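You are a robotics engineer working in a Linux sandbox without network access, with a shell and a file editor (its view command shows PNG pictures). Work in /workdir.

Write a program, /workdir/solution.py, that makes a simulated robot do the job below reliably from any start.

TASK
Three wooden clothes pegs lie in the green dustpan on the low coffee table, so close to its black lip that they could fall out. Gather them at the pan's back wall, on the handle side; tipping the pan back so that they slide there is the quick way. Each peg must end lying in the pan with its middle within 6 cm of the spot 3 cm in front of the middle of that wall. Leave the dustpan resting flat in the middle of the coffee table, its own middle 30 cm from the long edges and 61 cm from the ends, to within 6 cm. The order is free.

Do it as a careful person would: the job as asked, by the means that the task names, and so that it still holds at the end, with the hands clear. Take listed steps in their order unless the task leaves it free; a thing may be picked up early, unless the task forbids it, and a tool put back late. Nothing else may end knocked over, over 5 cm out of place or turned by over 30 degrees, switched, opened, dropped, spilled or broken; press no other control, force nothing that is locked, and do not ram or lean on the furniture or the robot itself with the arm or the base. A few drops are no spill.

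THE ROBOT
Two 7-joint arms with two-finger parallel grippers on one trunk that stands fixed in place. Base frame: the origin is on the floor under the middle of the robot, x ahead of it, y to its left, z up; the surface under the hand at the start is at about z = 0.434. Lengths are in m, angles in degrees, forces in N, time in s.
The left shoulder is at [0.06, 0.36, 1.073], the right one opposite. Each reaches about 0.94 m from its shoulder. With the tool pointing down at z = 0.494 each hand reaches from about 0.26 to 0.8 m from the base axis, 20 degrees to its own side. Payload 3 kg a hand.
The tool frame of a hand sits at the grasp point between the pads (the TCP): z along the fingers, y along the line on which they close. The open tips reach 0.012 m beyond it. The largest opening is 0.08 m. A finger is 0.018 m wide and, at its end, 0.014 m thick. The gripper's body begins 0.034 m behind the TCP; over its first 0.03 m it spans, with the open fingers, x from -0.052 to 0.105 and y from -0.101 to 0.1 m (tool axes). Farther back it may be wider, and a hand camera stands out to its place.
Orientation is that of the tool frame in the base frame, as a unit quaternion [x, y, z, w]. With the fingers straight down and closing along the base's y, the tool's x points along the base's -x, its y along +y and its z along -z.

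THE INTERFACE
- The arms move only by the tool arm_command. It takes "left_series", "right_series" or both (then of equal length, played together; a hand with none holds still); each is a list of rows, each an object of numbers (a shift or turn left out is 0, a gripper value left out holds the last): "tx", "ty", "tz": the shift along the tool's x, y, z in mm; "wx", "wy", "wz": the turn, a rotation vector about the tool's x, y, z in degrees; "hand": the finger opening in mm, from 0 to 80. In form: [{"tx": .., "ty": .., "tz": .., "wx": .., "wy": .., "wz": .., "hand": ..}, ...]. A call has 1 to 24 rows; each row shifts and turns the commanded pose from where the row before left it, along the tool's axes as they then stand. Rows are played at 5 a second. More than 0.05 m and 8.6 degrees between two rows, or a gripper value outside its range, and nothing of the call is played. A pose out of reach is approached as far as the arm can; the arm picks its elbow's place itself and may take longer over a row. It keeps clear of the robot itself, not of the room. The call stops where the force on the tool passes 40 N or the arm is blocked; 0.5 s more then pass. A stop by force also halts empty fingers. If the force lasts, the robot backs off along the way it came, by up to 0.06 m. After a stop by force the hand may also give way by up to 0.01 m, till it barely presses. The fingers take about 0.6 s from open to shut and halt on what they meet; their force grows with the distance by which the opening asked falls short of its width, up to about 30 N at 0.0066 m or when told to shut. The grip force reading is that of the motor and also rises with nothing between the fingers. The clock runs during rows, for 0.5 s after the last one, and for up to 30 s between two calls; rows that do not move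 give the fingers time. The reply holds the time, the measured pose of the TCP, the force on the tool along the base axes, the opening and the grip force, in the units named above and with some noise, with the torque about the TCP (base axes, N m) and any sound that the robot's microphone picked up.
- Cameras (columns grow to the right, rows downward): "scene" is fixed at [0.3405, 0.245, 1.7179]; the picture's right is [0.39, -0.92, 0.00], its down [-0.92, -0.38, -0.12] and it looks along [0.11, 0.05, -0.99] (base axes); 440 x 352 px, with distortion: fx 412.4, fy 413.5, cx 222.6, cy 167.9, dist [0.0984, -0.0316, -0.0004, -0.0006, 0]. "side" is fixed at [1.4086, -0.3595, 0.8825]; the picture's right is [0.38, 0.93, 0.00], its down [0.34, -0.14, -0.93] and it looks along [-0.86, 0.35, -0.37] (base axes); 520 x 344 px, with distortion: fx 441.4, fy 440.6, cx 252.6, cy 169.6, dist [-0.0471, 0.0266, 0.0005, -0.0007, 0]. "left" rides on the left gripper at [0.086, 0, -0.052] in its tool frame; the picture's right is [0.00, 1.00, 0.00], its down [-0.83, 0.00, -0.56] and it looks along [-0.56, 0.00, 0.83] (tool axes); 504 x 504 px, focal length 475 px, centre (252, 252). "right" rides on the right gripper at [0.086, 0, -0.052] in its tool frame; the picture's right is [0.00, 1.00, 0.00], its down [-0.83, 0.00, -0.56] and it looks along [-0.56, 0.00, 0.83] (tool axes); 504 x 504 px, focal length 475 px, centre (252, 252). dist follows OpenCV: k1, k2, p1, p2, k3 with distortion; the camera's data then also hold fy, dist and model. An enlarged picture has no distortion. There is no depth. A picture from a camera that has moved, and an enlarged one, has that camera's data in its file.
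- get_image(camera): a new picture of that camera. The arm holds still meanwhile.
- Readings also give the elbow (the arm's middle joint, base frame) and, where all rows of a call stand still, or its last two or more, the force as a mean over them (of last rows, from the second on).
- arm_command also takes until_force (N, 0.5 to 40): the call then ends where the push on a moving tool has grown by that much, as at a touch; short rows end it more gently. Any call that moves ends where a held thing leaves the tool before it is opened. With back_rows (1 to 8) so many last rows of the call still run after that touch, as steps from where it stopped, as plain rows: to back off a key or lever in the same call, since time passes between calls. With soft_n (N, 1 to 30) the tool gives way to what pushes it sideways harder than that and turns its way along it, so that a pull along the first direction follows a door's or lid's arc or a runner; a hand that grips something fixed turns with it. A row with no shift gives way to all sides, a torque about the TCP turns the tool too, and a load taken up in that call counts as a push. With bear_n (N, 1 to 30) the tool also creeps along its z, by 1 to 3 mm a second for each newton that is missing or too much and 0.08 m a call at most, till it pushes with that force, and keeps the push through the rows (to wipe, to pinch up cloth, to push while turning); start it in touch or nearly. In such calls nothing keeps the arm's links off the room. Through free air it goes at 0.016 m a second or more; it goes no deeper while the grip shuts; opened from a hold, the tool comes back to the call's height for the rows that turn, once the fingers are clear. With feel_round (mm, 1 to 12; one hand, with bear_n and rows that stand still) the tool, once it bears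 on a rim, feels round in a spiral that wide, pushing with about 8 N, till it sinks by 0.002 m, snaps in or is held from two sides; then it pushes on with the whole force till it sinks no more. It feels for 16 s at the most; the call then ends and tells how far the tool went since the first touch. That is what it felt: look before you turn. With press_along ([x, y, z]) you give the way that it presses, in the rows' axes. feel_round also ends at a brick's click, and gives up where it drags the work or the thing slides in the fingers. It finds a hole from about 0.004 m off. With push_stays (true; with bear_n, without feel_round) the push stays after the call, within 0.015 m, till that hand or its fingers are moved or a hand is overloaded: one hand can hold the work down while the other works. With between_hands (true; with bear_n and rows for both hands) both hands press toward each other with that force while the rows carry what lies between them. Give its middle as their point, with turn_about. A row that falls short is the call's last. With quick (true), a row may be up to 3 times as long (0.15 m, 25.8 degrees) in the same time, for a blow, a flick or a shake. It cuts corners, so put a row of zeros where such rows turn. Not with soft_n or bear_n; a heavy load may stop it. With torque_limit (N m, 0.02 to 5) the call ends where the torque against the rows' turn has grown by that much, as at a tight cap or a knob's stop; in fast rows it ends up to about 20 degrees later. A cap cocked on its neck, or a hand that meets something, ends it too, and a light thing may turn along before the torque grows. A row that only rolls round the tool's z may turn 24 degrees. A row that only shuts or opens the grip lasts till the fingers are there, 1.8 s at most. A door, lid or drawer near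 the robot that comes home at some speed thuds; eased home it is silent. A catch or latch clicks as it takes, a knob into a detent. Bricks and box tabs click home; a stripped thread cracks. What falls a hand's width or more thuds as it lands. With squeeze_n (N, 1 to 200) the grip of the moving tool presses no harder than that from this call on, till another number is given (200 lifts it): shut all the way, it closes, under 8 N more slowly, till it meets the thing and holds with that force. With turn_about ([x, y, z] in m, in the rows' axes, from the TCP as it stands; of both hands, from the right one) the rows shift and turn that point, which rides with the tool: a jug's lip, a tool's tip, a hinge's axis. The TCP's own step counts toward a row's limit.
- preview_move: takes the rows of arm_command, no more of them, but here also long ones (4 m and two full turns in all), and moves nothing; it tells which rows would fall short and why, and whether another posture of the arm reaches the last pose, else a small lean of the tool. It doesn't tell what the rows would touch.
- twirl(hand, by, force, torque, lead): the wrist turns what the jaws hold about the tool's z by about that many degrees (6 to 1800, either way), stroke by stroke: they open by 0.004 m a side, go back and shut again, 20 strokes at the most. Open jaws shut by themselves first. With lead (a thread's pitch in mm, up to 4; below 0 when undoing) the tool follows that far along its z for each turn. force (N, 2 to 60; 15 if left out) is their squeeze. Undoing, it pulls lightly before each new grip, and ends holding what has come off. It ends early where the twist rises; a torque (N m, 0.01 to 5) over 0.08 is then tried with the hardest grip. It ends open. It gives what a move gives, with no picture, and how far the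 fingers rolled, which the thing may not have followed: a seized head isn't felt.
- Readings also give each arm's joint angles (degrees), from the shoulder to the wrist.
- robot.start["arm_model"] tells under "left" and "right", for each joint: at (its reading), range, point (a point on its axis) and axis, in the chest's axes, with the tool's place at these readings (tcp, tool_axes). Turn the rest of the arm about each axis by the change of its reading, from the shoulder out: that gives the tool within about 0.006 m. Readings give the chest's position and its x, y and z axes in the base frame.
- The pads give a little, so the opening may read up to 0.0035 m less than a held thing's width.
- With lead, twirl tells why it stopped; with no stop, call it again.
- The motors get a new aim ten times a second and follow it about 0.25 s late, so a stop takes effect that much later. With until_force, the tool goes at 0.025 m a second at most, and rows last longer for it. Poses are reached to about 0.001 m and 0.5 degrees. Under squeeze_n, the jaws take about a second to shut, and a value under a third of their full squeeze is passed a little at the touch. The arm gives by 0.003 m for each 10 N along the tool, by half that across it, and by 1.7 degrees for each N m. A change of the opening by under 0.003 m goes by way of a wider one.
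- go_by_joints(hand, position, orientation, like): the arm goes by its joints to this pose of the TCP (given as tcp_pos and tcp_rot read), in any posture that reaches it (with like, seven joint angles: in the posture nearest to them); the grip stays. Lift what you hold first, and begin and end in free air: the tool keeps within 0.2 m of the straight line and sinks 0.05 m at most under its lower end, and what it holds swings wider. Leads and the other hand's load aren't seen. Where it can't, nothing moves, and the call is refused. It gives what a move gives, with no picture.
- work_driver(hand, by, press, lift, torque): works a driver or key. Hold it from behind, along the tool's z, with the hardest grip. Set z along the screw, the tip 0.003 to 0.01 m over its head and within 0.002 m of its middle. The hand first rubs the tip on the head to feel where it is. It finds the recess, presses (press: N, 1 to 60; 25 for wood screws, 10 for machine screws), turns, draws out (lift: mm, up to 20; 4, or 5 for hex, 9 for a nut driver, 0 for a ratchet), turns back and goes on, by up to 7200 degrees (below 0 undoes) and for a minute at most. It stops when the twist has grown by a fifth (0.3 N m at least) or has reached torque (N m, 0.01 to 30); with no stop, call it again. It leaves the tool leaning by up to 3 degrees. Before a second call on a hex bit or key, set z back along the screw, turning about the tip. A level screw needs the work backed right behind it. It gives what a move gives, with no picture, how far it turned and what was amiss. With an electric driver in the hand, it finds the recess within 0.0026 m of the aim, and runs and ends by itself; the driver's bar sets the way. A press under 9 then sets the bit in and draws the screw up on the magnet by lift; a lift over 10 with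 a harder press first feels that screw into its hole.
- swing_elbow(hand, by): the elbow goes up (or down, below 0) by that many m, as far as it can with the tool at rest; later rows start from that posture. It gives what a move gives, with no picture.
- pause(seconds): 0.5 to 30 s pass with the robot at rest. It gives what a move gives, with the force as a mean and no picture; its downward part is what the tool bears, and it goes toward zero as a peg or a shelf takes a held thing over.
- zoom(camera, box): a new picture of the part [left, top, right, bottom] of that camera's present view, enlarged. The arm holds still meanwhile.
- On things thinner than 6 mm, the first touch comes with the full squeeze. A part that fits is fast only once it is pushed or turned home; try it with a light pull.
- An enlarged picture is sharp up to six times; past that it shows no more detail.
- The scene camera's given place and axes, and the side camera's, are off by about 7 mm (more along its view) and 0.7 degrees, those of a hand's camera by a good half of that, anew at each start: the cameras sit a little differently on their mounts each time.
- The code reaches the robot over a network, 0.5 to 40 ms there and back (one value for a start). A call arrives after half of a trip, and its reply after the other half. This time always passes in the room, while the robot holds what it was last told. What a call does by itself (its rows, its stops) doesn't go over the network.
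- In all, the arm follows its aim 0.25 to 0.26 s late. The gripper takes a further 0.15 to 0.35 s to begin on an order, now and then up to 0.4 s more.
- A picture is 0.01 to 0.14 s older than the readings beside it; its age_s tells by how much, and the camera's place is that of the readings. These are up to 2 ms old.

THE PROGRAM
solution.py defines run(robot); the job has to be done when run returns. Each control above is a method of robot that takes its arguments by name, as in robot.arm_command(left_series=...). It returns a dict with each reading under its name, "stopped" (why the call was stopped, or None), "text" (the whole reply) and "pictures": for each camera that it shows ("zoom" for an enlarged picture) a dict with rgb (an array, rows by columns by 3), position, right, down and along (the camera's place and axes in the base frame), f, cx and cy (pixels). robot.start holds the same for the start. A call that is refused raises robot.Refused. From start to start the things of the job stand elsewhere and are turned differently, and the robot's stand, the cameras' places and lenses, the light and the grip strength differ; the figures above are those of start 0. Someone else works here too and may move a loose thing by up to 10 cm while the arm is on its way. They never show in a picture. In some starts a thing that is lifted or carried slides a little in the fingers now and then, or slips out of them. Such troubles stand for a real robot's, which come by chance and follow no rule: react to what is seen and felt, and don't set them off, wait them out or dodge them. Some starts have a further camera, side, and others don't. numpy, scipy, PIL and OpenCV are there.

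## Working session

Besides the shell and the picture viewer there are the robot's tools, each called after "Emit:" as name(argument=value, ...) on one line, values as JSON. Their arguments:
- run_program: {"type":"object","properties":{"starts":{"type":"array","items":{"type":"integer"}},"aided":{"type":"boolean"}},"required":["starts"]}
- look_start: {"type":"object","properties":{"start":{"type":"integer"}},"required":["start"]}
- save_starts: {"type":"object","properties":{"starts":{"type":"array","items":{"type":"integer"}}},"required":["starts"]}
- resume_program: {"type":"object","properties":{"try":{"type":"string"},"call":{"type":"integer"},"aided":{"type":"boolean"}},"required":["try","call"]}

Start 0 reads:
t: 0.0
left_tcp_pos: [0.6254, 0.2456, 0.7105]
left_tcp_rot: [0.0, 1.0, 0.0, 0.0]
left_contact_force: [0.4, 0.5, 0.3]
left_wrist_torque: [-0.01, 0.0, 0.0]
left_grip_width: 0.08
left_gripper_force: 0.0
left_joint angles: [12.0, 43.1, -0.5, 116.3, 0.9, 20.7, 10.8]
left_elbow: [0.3318, 0.3028, 1.2488]
right_tcp_pos: [0.6595, -0.2332, 0.7785]
right_tcp_rot: [0.0, 1.0, 0.0, 0.0]
right_contact_force: [0.1, 0.0, 0.3]
right_wrist_torque: [-0.03, -0.01, 0.0]
right_grip_width: 0.0804
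right_gripper_force: 0.0
right_joint angles: [12.2, 37.5, -0.2, 111.8, 0.3, 30.7, 11.7]
right_elbow: [0.3121, -0.307, 1.2734]
chest position: [-0.0, -0.0001, 1.0732]
chest axes: [[1.0, 0.0, 0.0], [0.0, 1.0, 0.0], [0.0, 0.0, 1.0]]
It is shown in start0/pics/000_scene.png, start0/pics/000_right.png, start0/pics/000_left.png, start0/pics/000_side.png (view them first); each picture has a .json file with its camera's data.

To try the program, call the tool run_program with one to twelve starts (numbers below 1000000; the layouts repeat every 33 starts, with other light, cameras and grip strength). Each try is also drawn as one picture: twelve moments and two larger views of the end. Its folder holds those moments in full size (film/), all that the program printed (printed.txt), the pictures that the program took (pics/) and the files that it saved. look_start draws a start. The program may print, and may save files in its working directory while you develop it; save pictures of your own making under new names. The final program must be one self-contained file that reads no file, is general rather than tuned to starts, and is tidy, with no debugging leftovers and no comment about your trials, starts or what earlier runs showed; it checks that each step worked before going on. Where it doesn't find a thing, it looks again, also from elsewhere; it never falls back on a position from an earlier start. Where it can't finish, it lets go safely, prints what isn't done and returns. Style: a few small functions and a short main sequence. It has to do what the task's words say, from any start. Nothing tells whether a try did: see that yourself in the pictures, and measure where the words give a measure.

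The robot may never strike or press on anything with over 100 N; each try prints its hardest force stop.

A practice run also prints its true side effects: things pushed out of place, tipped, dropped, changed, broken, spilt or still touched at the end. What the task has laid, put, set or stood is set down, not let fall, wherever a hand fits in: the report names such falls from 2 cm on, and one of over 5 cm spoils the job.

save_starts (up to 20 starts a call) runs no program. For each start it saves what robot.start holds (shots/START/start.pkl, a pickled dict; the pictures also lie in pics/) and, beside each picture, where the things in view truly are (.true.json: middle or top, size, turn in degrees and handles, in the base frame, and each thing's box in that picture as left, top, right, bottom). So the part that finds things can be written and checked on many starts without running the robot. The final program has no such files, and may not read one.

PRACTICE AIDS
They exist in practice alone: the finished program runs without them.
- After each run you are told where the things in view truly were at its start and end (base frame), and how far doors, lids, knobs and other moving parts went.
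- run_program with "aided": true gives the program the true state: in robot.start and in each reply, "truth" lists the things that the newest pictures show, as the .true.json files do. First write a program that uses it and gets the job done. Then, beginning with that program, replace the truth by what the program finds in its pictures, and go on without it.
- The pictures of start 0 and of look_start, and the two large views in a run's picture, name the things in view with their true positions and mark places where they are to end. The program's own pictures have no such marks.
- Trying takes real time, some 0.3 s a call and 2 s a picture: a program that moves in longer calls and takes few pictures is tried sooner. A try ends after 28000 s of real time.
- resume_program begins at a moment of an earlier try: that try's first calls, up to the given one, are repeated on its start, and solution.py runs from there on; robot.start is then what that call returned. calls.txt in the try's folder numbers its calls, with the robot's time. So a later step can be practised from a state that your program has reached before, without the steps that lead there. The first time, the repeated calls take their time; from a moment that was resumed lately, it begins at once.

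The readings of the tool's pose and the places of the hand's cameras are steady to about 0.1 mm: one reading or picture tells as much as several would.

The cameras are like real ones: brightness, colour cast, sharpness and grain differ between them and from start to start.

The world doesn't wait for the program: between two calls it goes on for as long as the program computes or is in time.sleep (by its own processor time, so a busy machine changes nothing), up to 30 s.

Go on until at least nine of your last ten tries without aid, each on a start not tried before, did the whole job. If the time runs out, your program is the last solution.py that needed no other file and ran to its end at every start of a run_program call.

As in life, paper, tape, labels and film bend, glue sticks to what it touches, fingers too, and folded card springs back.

```bash
cd /workdir; ls -laR . | head -50; cat start0/pics/*.json
```

```text
.:
total 16
drwxr-xr-x  4 agent agent 4096 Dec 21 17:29 .
drwxr-xr-x 22 root  root  4096 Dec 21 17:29 ..
drwxr-xr-x  2 agent agent 4096 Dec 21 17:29 pics
drwxr-xr-x  3 agent agent 4096 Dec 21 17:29 start0

./pics:
total 8
drwxr-xr-x 2 agent agent 4096 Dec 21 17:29 .
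drwxr-xr-x 4 agent agent 4096 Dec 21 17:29 ..

./start0:
total 12
drwxr-xr-x 3 agent agent 4096 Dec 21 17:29 .
drwxr-xr-x 4 agent agent 4096 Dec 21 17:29 ..
drwxr-xr-x 2 agent agent 4096 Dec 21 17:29 pics

./start0/pics:
total 948
drwxr-xr-x 2 agent agent   4096 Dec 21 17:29 .
drwxr-xr-x 3 agent agent   4096 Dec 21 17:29 ..
-rw-r--r-- 1 agent agent    195 Jan  1  1970 000_left.json
-rw-r--r-- 1 agent agent 245497 Jan  1  1970 000_left.png
-rw-r--r-- 1 agent agent    192 Jan  1  1970 000_right.json
-rw-r--r-- 1 agent agent 253942 Jan  1  1970 000_right.png
-rw-r--r-- 1 agent agent    276 Jan  1  1970 000_scene.json
-rw-r--r-- 1 agent agent 205124 Jan  1  1970 000_scene.png
-rw-r--r-- 1 agent agent    275 Jan  1  1970 000_side.json
-rw-r--r-- 1 agent agent 236414 Jan  1  1970 000_side.png
{"position": [0.5402, 0.2456, 0.7631], "right": [-0.0016, 1.0, 0.0002], "down": [0.8278, 0.0013, 0.5611], "along": [0.5611, 0.0011, -0.8278], "f": 474.6, "cx": 252.0, "cy": 252.0, "age_s": 0.029}{"position": [0.5738, -0.234, 0.8298], "right": [-0.0017, 1.0, -0.0], "down": [0.8279, 0.0014, 0.5609], "along": [0.5609, 0.001, -0.8279], "f": 474.6, "cx": 252.0, "cy": 252.0, "age_s": 0.041}{"position": [0.3405, 0.245, 1.7179], "right": [0.3872, -0.922, 0.0], "down": [-0.9155, -0.3845, -0.1186], "along": [0.1093, 0.0459, -0.9929], "f": 412.4, "cx": 222.6, "cy": 167.9, "fy": 413.5, "dist": [0.0984, -0.0316, -0.0004, -0.0006, 0], "model": "radial", "age_s": 0.073}{"position": [1.4086, -0.3595, 0.8825], "right": [0.3792, 0.9253, 0.0], "down": [0.3414, -0.1399, -0.9294], "along": [-0.86, 0.3524, -0.3689], "f": 441.4, "cx": 252.6, "cy": 169.6, "fy": 440.6, "dist": [-0.0471, 0.0266, 0.0005, -0.0007, 0], "model": "radial", "age_s": 0.052}
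```

View /workdir/start0/pics/000_scene.png

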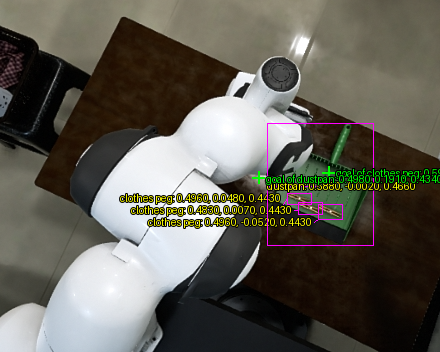

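View /workdir/start0/pics/000_right.png

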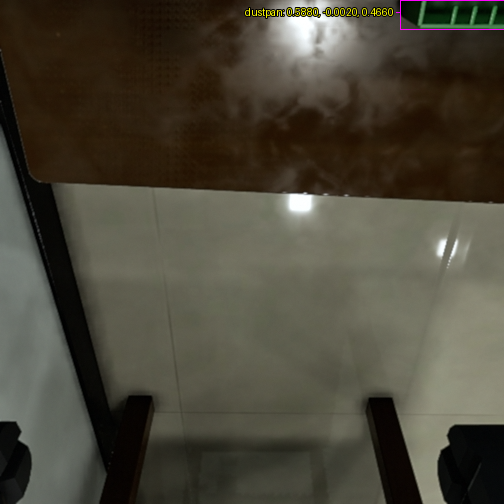

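View /workdir/start0/pics/000_left.png

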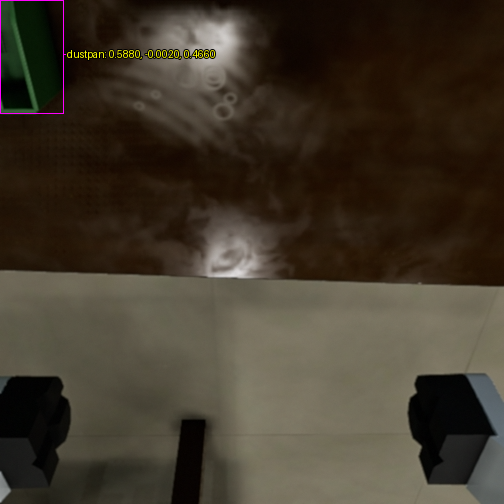

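View /workdir/start0/pics/000_side.png

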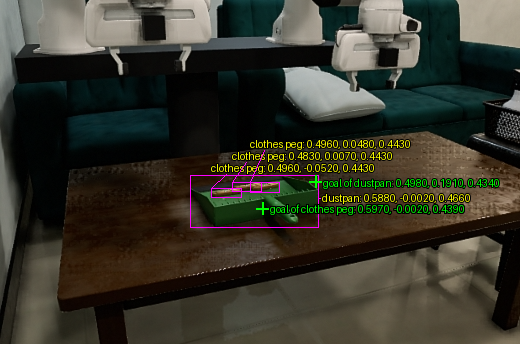

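Emit:
save_starts(starts=[0,1,2,3,4,5,6,7,8,9,10,11,12,13,14,15,16,17,18,19])

```text
shots/0: start.pkl, pics/000_scene.true.json, pics/000_right.true.json, pics/000_left.true.json, pics/000_side.true.json
shots/1: start.pkl, pics/000_scene.true.json, pics/000_right.true.json, pics/000_left.true.json, pics/000_side.true.json
shots/2: start.pkl, pics/000_scene.true.json, pics/000_right.true.json, pics/000_left.true.json, pics/000_side.true.json
shots/3: start.pkl, pics/000_scene.true.json, pics/000_right.true.json, pics/000_left.true.json, pics/000_side.true.json
shots/4: start.pkl, pics/000_scene.true.json, pics/000_right.true.json, pics/000_left.true.json, pics/000_side.true.json
shots/5: start.pkl, pics/000_scene.true.json, pics/000_right.true.json, pics/000_left.true.json, pics/000_side.true.json
shots/6: start.pkl, pics/000_scene.true.json, pics/000_right.true.json, pics/000_left.true.json, pics/000_side.true.json
shots/7: start.pkl, pics/000_scene.true.json, pics/000_right.true.json, pics/000_left.true.json, pics/000_side.true.json
shots/8: start.pkl, pics/000_scene.true.json, pics/000_right.true.json, pics/000_left.true.json, pics/000_side.true.json
shots/9: start.pkl, pics/000_scene.true.json, pics/000_right.true.json, pics/000_left.true.json, pics/000_side.true.json
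shots/10: start.pkl, pics/000_scene.true.json, pics/000_right.true.json, pics/000_left.true.json, pics/000_side.true.json
shots/11: start.pkl, pics/000_scene.true.json, pics/000_right.true.json, pics/000_left.true.json, pics/000_side.true.json
shots/12: start.pkl, pics/000_scene.true.json, pics/000_right.true.json, pics/000_left.true.json, pics/000_side.true.json
shots/13: start.pkl, pics/000_scene.true.json, pics/000_right.true.json, pics/000_left.true.json, pics/000_side.true.json
shots/14: start.pkl, pics/000_scene.true.json, pics/000_right.true.json, pics/000_left.true.json, pics/000_side.true.json
shots/15: start.pkl, pics/000_scene.true.json, pics/000_right.true.json, pics/000_left.true.json, pics/000_side.true.json
shots/16: start.pkl, pics/000_scene.true.json, pics/000_right.true.json, pics/000_left.true.json, pics/000_side.true.json
shots/17: start.pkl, pics/000_scene.true.json, pics/000_right.true.json, pics/000_left.true.json, pics/000_side.true.json
shots/18: start.pkl, pics/000_scene.true.json, pics/000_right.true.json, pics/000_left.true.json, pics/000_side.true.json
shots/19: start.pkl, pics/000_scene.true.json, pics/000_right.true.json, pics/000_left.true.json, pics/000_side.true.json
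```

```bash
cd /workdir; cat shots/0/pics/000_scene.true.json; echo; python3 -c "
import pickle
s=pickle.load(open('shots/0/start.pkl','rb'))
for k,v in s.items():
    if k=='pictures':
        for c,p in v.items(): print(c,{a:(b if a!='rgb' else b.shape) for a,b in p.items()})
    else: print(k,':',v)
"; ls shots/0 shots/0/pics; nproc; python3 -V; python3 -c "import cv2,scipy,numpy;print(cv2.__version__,scipy.__version__,numpy.__version__)"
```

```text
{"time_s": 0.0, "things": [{"name": "clothes peg", "centre": [0.496, -0.052, 0.443], "size": [0.072, 0.012, 0.01], "yaw": 88.0, "tilt": 0, "foot_top_z": [0.438, 0.448], "box": [318, 204, 342, 219]}, {"name": "dustpan", "top": [0.55, -0.002, 0.439], "size": [0.143, 0.202], "yaw": 180.0}, {"name": "clothes peg", "centre": [0.483, 0.007, 0.443], "size": [0.072, 0.012, 0.01], "yaw": 90.0, "tilt": 0, "foot_top_z": [0.438, 0.448], "box": [298, 202, 322, 214]}, {"name": "clothes peg", "centre": [0.496, 0.048, 0.443], "size": [0.072, 0.012, 0.01], "yaw": 92.0, "tilt": 0, "foot_top_z": [0.438, 0.448], "box": [287, 193, 311, 204]}, {"name": "dustpan", "centre": [0.588, -0.002, 0.466], "size": [0.343, 0.245, 0.064], "yaw": 180.0, "tilt": 0, "foot_top_z": [0.434, 0.498], "handles": [[0.707, -0.002, 0.483]], "box": [267, 123, 373, 245]}, {"name": "coffee table", "top": [0.498, 0.191, 0.434], "size": [1.12, 0.52], "yaw": 87.0}]}
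stopped : None
text : t: 0.0
left_tcp_pos: [0.6254, 0.2456, 0.7105]
left_tcp_rot: [0.0, 1.0, 0.0, 0.0]
left_contact_force: [0.4, 0.5, 0.3]
left_wrist_torque: [-0.01, 0.0, 0.0]
left_grip_width: 0.08
left_gripper_force: 0.0
left_joint angles: [12.0, 43.1, -0.5, 116.3, 0.9, 20.7, 10.8]
left_elbow: [0.3318, 0.3028, 1.2488]
right_tcp_pos: [0.6595, -0.2332, 0.7785]
right_tcp_rot: [0.0, 1.0, 0.0, 0.0]
right_contact_force: [0.1, 0.0, 0.3]
right_wrist_torque: [-0.03, -0.01, 0.0]
right_grip_width: 0.0804
right_gripper_force: 0.0
right_joint angles: [12.2, 37.5, -0.2, 111.8, 0.3, 30.7, 11.7]
right_elbow: [0.3121, -0.307, 1.2734]
chest position: [-0.0, -0.0001, 1.0732]
chest axes: [[1.0, 0.0, 0.0], [0.0, 1.0, 0.0], [0.0, 0.0, 1.0]]
t : 0.0
left_tcp_pos : [0.6254, 0.2456, 0.7105]
left_tcp_rot : [0.0, 1.0, 0.0, 0.0]
left_contact_force : [0.4, 0.5, 0.3]
left_wrist_torque : [-0.01, 0.0, 0.0]
left_grip_width : 0.08
left_gripper_force : 0.0
left_joint angles : [12.0, 43.1, -0.5, 116.3, 0.9, 20.7, 10.8]
left_elbow : [0.3318, 0.3028, 1.2488]
right_tcp_pos : [0.6595, -0.2332, 0.7785]
right_tcp_rot : [0.0, 1.0, 0.0, 0.0]
right_contact_force : [0.1, 0.0, 0.3]
right_wrist_torque : [-0.03, -0.01, 0.0]
right_grip_width : 0.0804
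right_gripper_force : 0.0
right_joint angles : [12.2, 37.5, -0.2, 111.8, 0.3, 30.7, 11.7]
right_elbow : [0.3121, -0.307, 1.2734]
chest position : [-0.0, -0.0001, 1.0732]
chest axes : [[1.0, 0.0, 0.0], [0.0, 1.0, 0.0], [0.0, 0.0, 1.0]]
scene {'position': array([0.3405, 0.245 , 1.7179]), 'right': array([ 0.3872, -0.922 ,  0.    ]), 'down': array([-0.9155, -0.3845, -0.1186]), 'along': array([ 0.1093,  0.0459, -0.9929]), 'f': 412.4, 'cx': 222.6, 'cy': 167.9, 'fy': 413.5, 'dist': array([ 0.0984, -0.0316, -0.0004, -0.0006,  0.    ]), 'model': 'radial', 'age_s': 0.073, 'rgb': (352, 440, 3)}
right {'position': array([ 0.5738, -0.234 ,  0.8298]), 'right': array([-0.0017,  1.    , -0.    ]), 'down': array([0.8279, 0.0014, 0.5609]), 'along': array([ 0.5609,  0.001 , -0.8279]), 'f': 474.6, 'cx': 252.0, 'cy': 252.0, 'age_s': 0.041, 'rgb': (504, 504, 3)}
left {'position': array([0.5402, 0.2456, 0.7631]), 'right': array([-1.6e-03,  1.0e+00,  2.0e-04]), 'down': array([0.8278, 0.0013, 0.5611]), 'along': array([ 0.5611,  0.0011, -0.8278]), 'f': 474.6, 'cx': 252.0, 'cy': 252.0, 'age_s': 0.029, 'rgb': (504, 504, 3)}
side {'position': array([ 1.4086, -0.3595,  0.8825]), 'right': array([0.3792, 0.9253, 0.    ]), 'down': array([ 0.3414, -0.1399, -0.9294]), 'along': array([-0.86  ,  0.3524, -0.3689]), 'f': 441.4, 'cx': 252.6, 'cy': 169.6, 'fy': 440.6, 'dist': array([-0.0471,  0.0266,  0.0005, -0.0007,  0.    ]), 'model': 'radial', 'age_s': 0.052, 'rgb': (344, 520, 3)}
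arm_model : {'left': {'at': [12.0, 43.06, -0.46, 116.28, 0.89, 20.65, 10.83], 'range': [[-164.0, 164.0], [-99.0, 99.0], [-164.0, 164.0], [6.0, 174.0], [-164.0, 164.0], [-33.0, 179.0], [-209.0, 119.0]], 'point': [[0.06, 0.36, 0.0], [0.06, 0.36, 0.0], [0.2711, 0.3152, 0.2309], [0.3301, 0.3033, 0.1745], [0.5388, 0.2621, -0.1556], [0.5388, 0.2621, -0.1556], [0.6253, 0.2455, -0.2626]], 'axis': [[0.0, 0.0, -1.0], [0.2079, 0.9782, 0.0], [-0.6679, 0.1419, -0.7306], [0.2021, 0.9794, 0.0055], [-0.3466, 0.0663, 0.9357], [0.1878, 0.9822, 0.0], [-0.0002, 0.0001, 1.0]], 'slides': [False, False, False, False, False, False, False], 'tcp': [0.6253, 0.2455, -0.3626], 'tool_axes': [[-1.0, 0.0, -0.0002], [0.0, 1.0, -0.0001], [0.0002, -0.0001, -1.0]]}, 'right': {'at': [12.18, 37.5, -0.23, 111.81, 0.28, 30.69, 11.75], 'range': [[-164.0, 164.0], [-99.0, 99.0], [-164.0, 164.0], [6.0, 174.0], [-164.0, 164.0], [-33.0, 179.0], [-209.0, 119.0]], 'point': [[0.06, -0.36, 0.0], [0.06, -0.36, 0.0], [0.248, -0.3194, 0.2507], [0.3121, -0.3059, 0.2005], [0.5733, -0.2511, -0.0876], [0.5733, -0.2511, -0.0876], [0.6595, -0.2332, -0.1946]], 'axis': [[0.0, 0.0, 1.0], [-0.211, 0.9775, 0.0], [0.5951, 0.1285, 0.7933], [-0.2079, 0.9782, -0.0025], [0.4997, 0.104, -0.86], [-0.2037, 0.979, 0.0], [0.0, 0.0, -1.0]], 'slides': [False, False, False, False, False, False, False], 'tcp': [0.6595, -0.2332, -0.2947], 'tool_axes': [[-1.0, -0.0001, 0.0], [-0.0001, 1.0, 0.0], [0.0, 0.0, -1.0]]}}
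shots/0:
pics
start.pkl

shots/0/pics:
000_left.json
000_left.png
000_left.true.json
000_right.json
000_right.png
000_right.true.json
000_scene.json
000_scene.png
000_scene.true.json
000_side.json
000_side.png
000_side.true.json
2
Python 3.13.15
4.12.0 1.16.1 2.3.5
```

Emit:
save_starts(starts=[20,21,22,23,24,25,26,27,28,29,30,31,32])

```text
shots/20: start.pkl, pics/000_scene.true.json, pics/000_right.true.json, pics/000_left.true.json, pics/000_side.true.json
shots/21: start.pkl, pics/000_scene.true.json, pics/000_right.true.json, pics/000_left.true.json, pics/000_side.true.json
shots/22: start.pkl, pics/000_scene.true.json, pics/000_right.true.json, pics/000_left.true.json, pics/000_side.true.json
shots/23: start.pkl, pics/000_scene.true.json, pics/000_right.true.json, pics/000_left.true.json, pics/000_side.true.json
shots/24: start.pkl, pics/000_scene.true.json, pics/000_right.true.json, pics/000_left.true.json, pics/000_side.true.json
shots/25: start.pkl, pics/000_scene.true.json, pics/000_right.true.json, pics/000_left.true.json, pics/000_side.true.json
shots/26: start.pkl, pics/000_scene.true.json, pics/000_right.true.json, pics/000_left.true.json, pics/000_side.true.json
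shots/27: start.pkl, pics/000_scene.true.json, pics/000_right.true.json, pics/000_left.true.json, pics/000_side.true.json
shots/28: start.pkl, pics/000_scene.true.json, pics/000_right.true.json, pics/000_left.true.json, pics/000_side.true.json
shots/29: start.pkl, pics/000_scene.true.json, pics/000_right.true.json, pics/000_left.true.json, pics/000_side.true.json
shots/30: start.pkl, pics/000_scene.true.json, pics/000_right.true.json, pics/000_left.true.json, pics/000_side.true.json
shots/31: start.pkl, pics/000_scene.true.json, pics/000_right.true.json, pics/000_left.true.json, pics/000_side.true.json
shots/32: start.pkl, pics/000_scene.true.json, pics/000_right.true.json, pics/000_left.true.json, pics/000_side.true.json
```

```bash
cd /workdir; cat > summ.py <<'E'
import pickle,json,glob,numpy as np
from PIL import Image
for i in range(33):
    s=pickle.load(open(f'shots/{i}/start.pkl','rb'))
    th={}
    for f in glob.glob(f'shots/{i}/pics/*.true.json'):
        for t in json.load(open(f))['things']:
            th[(t['name'],str(t.get('centre',t.get('top'))))]=t
    tab=[t for t in th.values() if t['name']=='coffee table']
    pan=[t for t in th.values() if t['name']=='dustpan' and 'centre' in t]
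    pant=[t for t in th.values() if t['name']=='dustpan' and 'top' in t]
    oth=[(t['name'],t.get('centre',t.get('top'))) for t in th.values() if t['name'] not in('dustpan','coffee table','clothes peg')]
    print(i,list(s['pictures']),'T',[(t['top'],t['size'],t['yaw']) for t in tab],'P',[(t['centre'],t['size'],t['yaw'],t['handles']) for t in pan],[(t['top'],t['size']) for t in pant],oth)
    print('    L',s['left_tcp_pos'],s['left_tcp_rot'],'R',s['right_tcp_pos'],s['right_tcp_rot'],s['chest position'], s['pictures']['scene']['position'],s['pictures']['scene']['rgb'].shape)
E
python3 summ.py
python3 - <<'E'
import pickle
from PIL import Image
for cam in ['scene','side']:
  for k in range(3):
    W=Image.new('RGB',(4*480,3*360))
    for j in range(12):
        i=k*12+j
        if i>32: break
        s=pickle.load(open(f'/workdir/shots/{i}/start.pkl','rb'))
        if cam in s['pictures']:
            im=Image.fromarray(s['pictures'][cam]['rgb']); im.thumbnail((480,360))
            W.paste(im,((j%4)*480,(j//4)*360))
    W.save(f'/workdir/pics/m_{cam}{k}.png')
E
```

```text
0 ['scene', 'right', 'left', 'side'] T [([0.498, 0.191, 0.434], [1.12, 0.52], 87.0)] P [([0.588, -0.002, 0.466], [0.343, 0.245, 0.064], 180.0, [[0.707, -0.002, 0.483]])] [([0.55, -0.002, 0.439], [0.143, 0.202])] []
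    L [0.6254, 0.2456, 0.7105] [0.0, 1.0, 0.0, 0.0] R [0.6595, -0.2332, 0.7785] [0.0, 1.0, 0.0, 0.0] [-0.0, -0.0001, 1.0732] [0.3405 0.245  1.7179] (352, 440, 3)
1 ['scene', 'right', 'left', 'side'] T [([0.448, 0.141, 0.434], [1.12, 0.52], 87.0)] P [([0.567, -0.1, 0.466], [0.343, 0.245, 0.064], -180.0, [[0.686, -0.1, 0.483]])] [([0.529, -0.1, 0.439], [0.143, 0.202])] []
    L [0.6336, 0.2235, 0.6981] [0.0, 1.0, 0.0, 0.0] R [0.4564, -0.3061, 0.7586] [0.0, 1.0, 0.0, 0.0] [-0.0002, 0.0001, 1.0728] [ 0.2648 -0.1157  1.6921] (352, 440, 3)
2 ['scene', 'right', 'left', 'side'] T [([0.429, 0.134, 0.434], [1.12, 0.52], 132.0)] P [([0.539, -0.097, 0.466], [0.343, 0.245, 0.064], -135.0, [[0.623, -0.013, 0.483]])] [([0.513, -0.124, 0.439], [0.143, 0.202])] []
    L [0.6646, 0.0988, 0.7443] [0.0, 1.0, 0.0, 0.0] R [0.4713, -0.2751, 0.6859] [0.0, 1.0, 0.0, 0.0] [0.0001, 0.0, 1.0729] [0.108  0.0284 1.6921] (352, 440, 3)
3 ['scene', 'right', 'left', 'side'] T [([0.448, 0.091, 0.434], [1.12, 0.52], 87.0)] P [([0.499, -0.15, 0.466], [0.343, 0.245, 0.064], -180.0, [[0.618, -0.15, 0.483]])] [([0.461, -0.15, 0.439], [0.143, 0.202])] []
    L [0.5646, 0.0574, 0.7674] [0.0, 1.0, 0.0, 0.0] R [0.3971, -0.3508, 0.7433] [0.0, 1.0, 0.0, 0.0] [0.0, -0.0001, 1.0731] [ 0.422  -0.0365  2.0911] (352, 440, 3)
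4 ['scene', 'right', 'left', 'side'] T [([0.448, 0.191, 0.434], [1.12, 0.52], 87.0)] P [([0.538, -0.102, 0.466], [0.343, 0.245, 0.064], -180.0, [[0.657, -0.102, 0.483]])] [([0.5, -0.102, 0.439], [0.143, 0.202])] []
    L [0.6349, 0.2192, 0.7274] [0.0, 1.0, 0.0, 0.0] R [0.606, -0.267, 0.7456] [0.0, 1.0, 0.0, 0.0] [0.0001, -0.0001, 1.0731] [ 0.5358 -0.1433  1.6752] (352, 440, 3)
5 ['scene', 'right', 'left', 'side'] T [([0.448, 0.191, 0.434], [1.12, 0.52], 87.0)] P [([0.538, -0.001, 0.466], [0.343, 0.245, 0.064], -180.0, [[0.657, -0.001, 0.483]])] [([0.5, -0.001, 0.439], [0.143, 0.202])] []
    L [0.5795, 0.3616, 0.7839] [-0.001, 1.0, 0.0, 0.0] R [0.6545, -0.162, 0.7282] [0.0, 1.0, 0.0, 0.0] [-0.0001, -0.0, 1.0731] [0.7934 0.2685 1.6635] (352, 440, 3)
6 ['scene', 'right', 'left', 'side'] T [([0.448, 0.141, 0.434], [1.12, 0.52], 87.0)] P [([0.434, -0.1, 0.466], [0.343, 0.245, 0.064], -180.0, [[0.553, -0.1, 0.483]])] [([0.396, -0.1, 0.439], [0.143, 0.202])] []
    L [0.6422, 0.1595, 0.7204] [0.0, 1.0, 0.0, 0.0] R [0.4559, -0.3301, 0.7079] [0.0, 1.0, 0.0, 0.0] [-0.0, -0.0001, 1.0731] [0.3599 0.0752 1.7348] (352, 440, 3)
7 ['scene', 'right', 'left', 'side'] T [([0.429, 0.204, 0.434], [1.12, 0.52], 132.0)] P [([0.527, -0.038, 0.466], [0.343, 0.245, 0.064], -135.0, [[0.611, 0.046, 0.483]])] [([0.501, -0.065, 0.439], [0.143, 0.202])] []
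    L [0.6448, 0.1886, 0.7571] [0.0, 1.0, 0.0, 0.0] R [0.6083, -0.3102, 0.7517] [0.0, 1.0, 0.0, 0.0] [-0.0001, 0.0, 1.073] [0.1846 0.1464 1.7296] (352, 440, 3)
8 ['scene', 'right', 'left', 'side'] T [([0.448, 0.091, 0.434], [1.12, 0.52], 87.0)] P [([0.583, -0.15, 0.466], [0.343, 0.245, 0.064], -180.0, [[0.702, -0.15, 0.483]])] [([0.545, -0.15, 0.439], [0.143, 0.202])] []
    L [0.6661, 0.0854, 0.6981] [0.0, 1.0, 0.0, 0.0] R [0.4917, -0.2791, 0.7257] [0.0, 1.0, 0.0, 0.0] [0.0, 0.0, 1.0729] [ 0.2814 -0.0725  1.7202] (352, 440, 3)
9 ['scene', 'right', 'left', 'side'] T [([0.498, 0.091, 0.434], [1.12, 0.52], 87.0)] P [([0.588, -0.271, 0.466], [0.343, 0.245, 0.064], 180.0, [[0.707, -0.271, 0.483]])] [([0.55, -0.271, 0.439], [0.143, 0.202])] []
    L [0.5992, -0.0374, 0.7731] [0.0, 1.0, 0.0, 0.0] R [0.4909, -0.4304, 0.7298] [0.0, 1.0, 0.0, 0.0] [-0.0, -0.0, 1.0731] [ 0.1888 -0.1245  1.7139] (352, 440, 3)
10 ['scene', 'right', 'left', 'side'] T [([0.429, 0.204, 0.434], [1.12, 0.52], 132.0)] P [([0.525, -0.041, 0.466], [0.343, 0.245, 0.064], -135.0, [[0.608, 0.043, 0.483]])] [([0.498, -0.068, 0.439], [0.143, 0.202])] []
    L [0.6544, 0.1644, 0.6845] [0.0, 1.0, 0.0, 0.0] R [0.4877, -0.2511, 0.7527] [0.0, 1.0, 0.0, 0.0] [0.0001, 0.0001, 1.0733] [0.4043 0.0482 1.7413] (352, 440, 3)
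11 ['scene', 'right', 'left', 'side'] T [([0.448, 0.191, 0.434], [1.12, 0.52], 87.0)] P [([0.448, -0.05, 0.466], [0.343, 0.245, 0.064], -180.0, [[0.567, -0.05, 0.483]])] [([0.41, -0.05, 0.439], [0.143, 0.202])] []
    L [0.6321, 0.2274, 0.7206] [0.0, 1.0, 0.0, 0.0] R [0.5827, -0.2056, 0.7132] [-0.001, 1.0, 0.0, 0.0] [-0.0, -0.0, 1.0729] [0.3454 0.1081 1.7291] (352, 440, 3)
12 ['scene', 'right', 'left', 'side'] T [([0.448, 0.091, 0.434], [1.12, 0.52], 87.0)] P [([0.538, -0.242, 0.466], [0.343, 0.245, 0.064], -180.0, [[0.657, -0.242, 0.483]])] [([0.5, -0.242, 0.439], [0.143, 0.202])] []
    L [0.5517, -0.0309, 0.6754] [0.0, 1.0, 0.0, 0.0] R [0.3663, -0.4224, 0.6881] [0.0, 1.0, 0.0, 0.0] [0.0, 0.0001, 1.073] [0.829  0.0452 2.0334] (352, 440, 3)
13 ['scene', 'right', 'left', 'side'] T [([0.452, -0.141, 0.434], [1.12, 0.52], -93.0)] P [([0.523, 0.1, 0.466], [0.343, 0.245, 0.064], 0.0, [[0.405, 0.1, 0.483]])] [([0.561, 0.1, 0.439], [0.143, 0.202])] []
    L [0.6115, 0.3397, 0.6786] [0.0, 1.0, 0.0, 0.0] R [0.6345, -0.2137, 0.6803] [0.0, 1.0, 0.0, 0.0] [-0.0002, 0.0, 1.0732] [0.5581 0.1906 1.6732] (352, 440, 3)
14 ['scene', 'right', 'left', 'side'] T [([0.448, 0.141, 0.434], [1.12, 0.52], 87.0)] P [([0.438, -0.1, 0.466], [0.343, 0.245, 0.064], -180.0, [[0.557, -0.1, 0.483]])] [([0.4, -0.1, 0.439], [0.143, 0.202])] []
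    L [0.5559, 0.1287, 0.7804] [0.0, 1.0, 0.0, 0.0] R [0.4901, -0.2686, 0.7368] [0.0, 1.0, 0.0, 0.0] [-0.0, 0.0001, 1.073] [ 0.1097 -0.1665  1.6529] (352, 440, 3)
15 ['scene', 'right', 'left', 'side'] T [([0.448, 0.141, 0.434], [1.12, 0.52], 87.0)] P [([0.538, -0.267, 0.466], [0.343, 0.245, 0.064], -180.0, [[0.657, -0.267, 0.483]])] [([0.5, -0.267, 0.439], [0.143, 0.202])] []
    L [0.5342, -0.0028, 0.7092] [0.0, 1.0, 0.0, 0.0] R [0.462, -0.4591, 0.7364] [0.0, 1.0, 0.0, 0.0] [-0.0, 0.0, 1.0732] [0.6995 0.1054 2.0584] (352, 440, 3)
16 ['scene', 'right', 'left', 'side'] T [([0.448, 0.191, 0.434], [1.12, 0.52], 87.0)] P [([0.572, -0.05, 0.466], [0.343, 0.245, 0.064], 180.0, [[0.691, -0.05, 0.483]])] [([0.534, -0.05, 0.439], [0.143, 0.202])] []
    L [0.5824, 0.2981, 0.7835] [0.0, 1.0, 0.0, 0.0] R [0.6187, -0.231, 0.7814] [0.0, 1.0, 0.0, 0.0] [0.0002, 0.0, 1.0728] [0.6163 0.1225 1.7043] (352, 440, 3)
17 ['scene', 'right', 'left', 'side'] T [([0.448, 0.091, 0.434], [1.12, 0.52], 87.0)] P [([0.538, -0.089, 0.466], [0.343, 0.245, 0.064], -180.0, [[0.657, -0.089, 0.483]])] [([0.5, -0.089, 0.439], [0.143, 0.202])] []
    L [0.6817, 0.1487, 0.776] [0.0, 1.0, 0.0, 0.0] R [0.5999, -0.2846, 0.7195] [0.0, 1.0, 0.0, 0.0] [-0.0, 0.0002, 1.0731] [ 0.5554 -0.0872  1.7111] (352, 440, 3)
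18 ['scene', 'right', 'left', 'side'] T [([0.498, 0.141, 0.434], [1.12, 0.52], 87.0)] P [([0.588, -0.162, 0.466], [0.343, 0.245, 0.064], -180.0, [[0.707, -0.162, 0.483]])] [([0.55, -0.162, 0.439], [0.143, 0.202])] []
    L [0.6549, 0.1503, 0.7517] [0.0, 1.0, 0.0, 0.0] R [0.4369, -0.3334, 0.7818] [0.0, 1.0, 0.0, 0.0] [-0.0, -0.0001, 1.073] [ 0.7594 -0.1874  1.648 ] (352, 440, 3)
19 ['scene', 'right', 'left', 'side'] T [([0.448, 0.141, 0.434], [1.12, 0.52], 87.0)] P [([0.572, -0.1, 0.466], [0.343, 0.245, 0.064], -180.0, [[0.691, -0.1, 0.483]])] [([0.534, -0.1, 0.439], [0.143, 0.202])] []
    L [0.5703, 0.1328, 0.7624] [0.0, 1.0, 0.0, 0.0] R [0.5828, -0.3283, 0.6938] [0.0, 1.0, 0.0, 0.0] [-0.0001, 0.0002, 1.0731] [ 0.6322 -0.2536  1.6378] (352, 440, 3)
20 ['scene', 'right', 'left', 'side'] T [([0.448, 0.191, 0.434], [1.12, 0.52], 87.0)] P [([0.446, -0.05, 0.466], [0.343, 0.245, 0.064], -180.0, [[0.565, -0.05, 0.483]])] [([0.408, -0.05, 0.439], [0.143, 0.202])] []
    L [0.5845, 0.3028, 0.7139] [0.0, 1.0, 0.0, 0.001] R [0.5722, -0.2989, 0.7192] [0.0, 1.0, 0.0, 0.0] [-0.0001, -0.0002, 1.0732] [0.8001 0.0513 1.6563] (352, 440, 3)
21 ['scene', 'right', 'left', 'side'] T [([0.448, 0.141, 0.434], [1.12, 0.52], 87.0)] P [([0.466, -0.1, 0.466], [0.343, 0.245, 0.064], -180.0, [[0.585, -0.1, 0.483]])] [([0.428, -0.1, 0.439], [0.143, 0.202])] []
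    L [0.6533, 0.156, 0.6924] [0.0, 1.0, 0.0, 0.0] R [0.5664, -0.3047, 0.7151] [-0.001, 1.0, 0.0, 0.0] [-0.0001, -0.0002, 1.0731] [ 0.5946 -0.144   2.0443] (352, 440, 3)
22 ['scene', 'right', 'left', 'side'] T [([0.448, 0.191, 0.434], [1.12, 0.52], 87.0)] P [([0.538, -0.098, 0.466], [0.343, 0.245, 0.064], -180.0, [[0.657, -0.098, 0.483]])] [([0.5, -0.098, 0.439], [0.143, 0.202])] []
    L [0.6578, 0.1363, 0.7046] [0.0, 1.0, 0.0, 0.0] R [0.6113, -0.2659, 0.6956] [0.0, 1.0, 0.0, 0.0] [-0.0001, 0.0002, 1.0731] [0.4179 0.0708 1.7257] (352, 440, 3)
23 ['scene', 'right', 'left', 'side'] T [([0.452, -0.141, 0.434], [1.12, 0.52], -93.0)] P [([0.495, 0.1, 0.466], [0.343, 0.245, 0.064], 0.0, [[0.376, 0.1, 0.483]])] [([0.533, 0.1, 0.439], [0.143, 0.202])] []
    L [0.6146, 0.2717, 0.6993] [0.0, 1.0, 0.0, 0.0] R [0.547, -0.1601, 0.7735] [0.0, 1.0, 0.0, 0.0] [-0.0001, -0.0, 1.073] [0.1906 0.1675 1.6645] (352, 440, 3)
24 ['scene', 'right', 'left', 'side'] T [([0.448, 0.091, 0.434], [1.12, 0.52], 87.0)] P [([0.538, -0.3, 0.466], [0.343, 0.245, 0.064], 180.0, [[0.657, -0.3, 0.483]])] [([0.5, -0.3, 0.439], [0.143, 0.202])] []
    L [0.5683, -0.0156, 0.7379] [0.0, 1.0, 0.0, 0.0] R [0.3663, -0.4686, 0.7485] [0.0, 1.0, 0.0, 0.0] [0.0, 0.0, 1.0731] [-0.0043  0.0905  1.7017] (352, 440, 3)
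25 ['scene', 'right', 'left', 'side'] T [([0.448, 0.141, 0.434], [1.12, 0.52], 87.0)] P [([0.538, -0.273, 0.466], [0.343, 0.245, 0.064], 180.0, [[0.657, -0.273, 0.483]])] [([0.5, -0.273, 0.439], [0.143, 0.202])] []
    L [0.617, -0.051, 0.7062] [0.0, 1.0, 0.0, 0.0] R [0.4519, -0.4262, 0.7185] [0.0, 1.0, 0.0, 0.0] [0.0, 0.0001, 1.073] [ 0.6096 -0.144   1.6956] (352, 440, 3)
26 ['scene', 'right', 'left', 'side'] T [([0.448, 0.191, 0.434], [1.12, 0.52], 87.0)] P [([0.538, -0.214, 0.466], [0.343, 0.245, 0.064], -180.0, [[0.657, -0.214, 0.483]])] [([0.5, -0.214, 0.439], [0.143, 0.202])] []
    L [0.6834, 0.0383, 0.7656] [0.0, 1.0, 0.0, 0.0] R [0.4219, -0.4204, 0.7463] [0.0, 1.0, 0.0, 0.0] [0.0001, -0.0001, 1.0731] [-0.0229  0.0945  1.6589] (352, 440, 3)
27 ['scene', 'right', 'left', 'side'] T [([0.498, 0.141, 0.434], [1.12, 0.52], 87.0)] P [([0.588, -0.16, 0.466], [0.343, 0.245, 0.064], -180.0, [[0.707, -0.16, 0.483]])] [([0.55, -0.16, 0.439], [0.143, 0.202])] []
    L [0.6684, 0.0672, 0.7361] [0.0, 1.0, 0.0, 0.0] R [0.4295, -0.3309, 0.7685] [0.0, 1.0, 0.0, 0.0] [0.0003, -0.0, 1.073] [ 0.0484 -0.1498  2.0094] (352, 440, 3)
28 ['scene', 'right', 'left', 'side'] T [([0.452, -0.141, 0.434], [1.12, 0.52], -93.0)] P [([0.5, 0.1, 0.466], [0.343, 0.245, 0.064], 0.0, [[0.382, 0.1, 0.483]])] [([0.538, 0.1, 0.439], [0.143, 0.202])] []
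    L [0.5939, 0.312, 0.7835] [0.0, 1.0, 0.0, 0.0] R [0.6322, -0.2463, 0.7134] [0.0, 1.0, 0.0, 0.0] [-0.0001, 0.0, 1.0729] [ 0.5064 -0.1261  1.7293] (352, 440, 3)
29 ['scene', 'right', 'left', 'side'] T [([0.448, 0.141, 0.434], [1.12, 0.52], 87.0)] P [([0.538, -0.029, 0.466], [0.343, 0.245, 0.064], 180.0, [[0.657, -0.029, 0.483]])] [([0.5, -0.029, 0.439], [0.143, 0.202])] []
    L [0.5915, 0.3183, 0.7653] [0.0, 1.0, 0.0, 0.0] R [0.6326, -0.2352, 0.7661] [0.0, 1.0, 0.0, 0.0] [-0.0, 0.0, 1.0728] [0.7912 0.3582 1.6421] (352, 440, 3)
30 ['scene', 'right', 'left', 'side'] T [([0.448, 0.141, 0.434], [1.12, 0.52], 87.0)] P [([0.474, -0.1, 0.466], [0.343, 0.245, 0.064], -180.0, [[0.593, -0.1, 0.483]])] [([0.436, -0.1, 0.439], [0.143, 0.202])] []
    L [0.657, 0.1408, 0.6796] [0.0, 1.0, 0.0, 0.0] R [0.5344, -0.3547, 0.7267] [0.0, 1.0, 0.0, 0.0] [0.0, 0.0001, 1.073] [ 0.2725 -0.0213  1.7161] (352, 440, 3)
31 ['scene', 'right', 'left', 'side'] T [([0.448, 0.191, 0.434], [1.12, 0.52], 87.0)] P [([0.592, -0.05, 0.466], [0.343, 0.245, 0.064], 180.0, [[0.711, -0.05, 0.483]])] [([0.554, -0.05, 0.439], [0.143, 0.202])] []
    L [0.6311, 0.2984, 0.7836] [0.0, 1.0, 0.0, 0.0] R [0.5666, -0.2153, 0.761] [0.0, 1.0, 0.0, 0.0] [0.0, -0.0001, 1.0729] [0.619  0.1531 1.7101] (352, 440, 3)
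32 ['scene', 'right', 'left', 'side'] T [([0.448, 0.191, 0.434], [1.12, 0.52], 87.0)] P [([0.592, -0.05, 0.466], [0.343, 0.245, 0.064], 180.0, [[0.711, -0.05, 0.483]])] [([0.554, -0.05, 0.439], [0.143, 0.202])] []
    L [0.6032, 0.2958, 0.7675] [0.0, 1.0, 0.0, 0.0] R [0.5003, -0.2006, 0.76] [0.0, 1.0, 0.0, 0.0] [-0.0001, -0.0, 1.073] [1.0028 0.1062 1.9639] (352, 440, 3)
```

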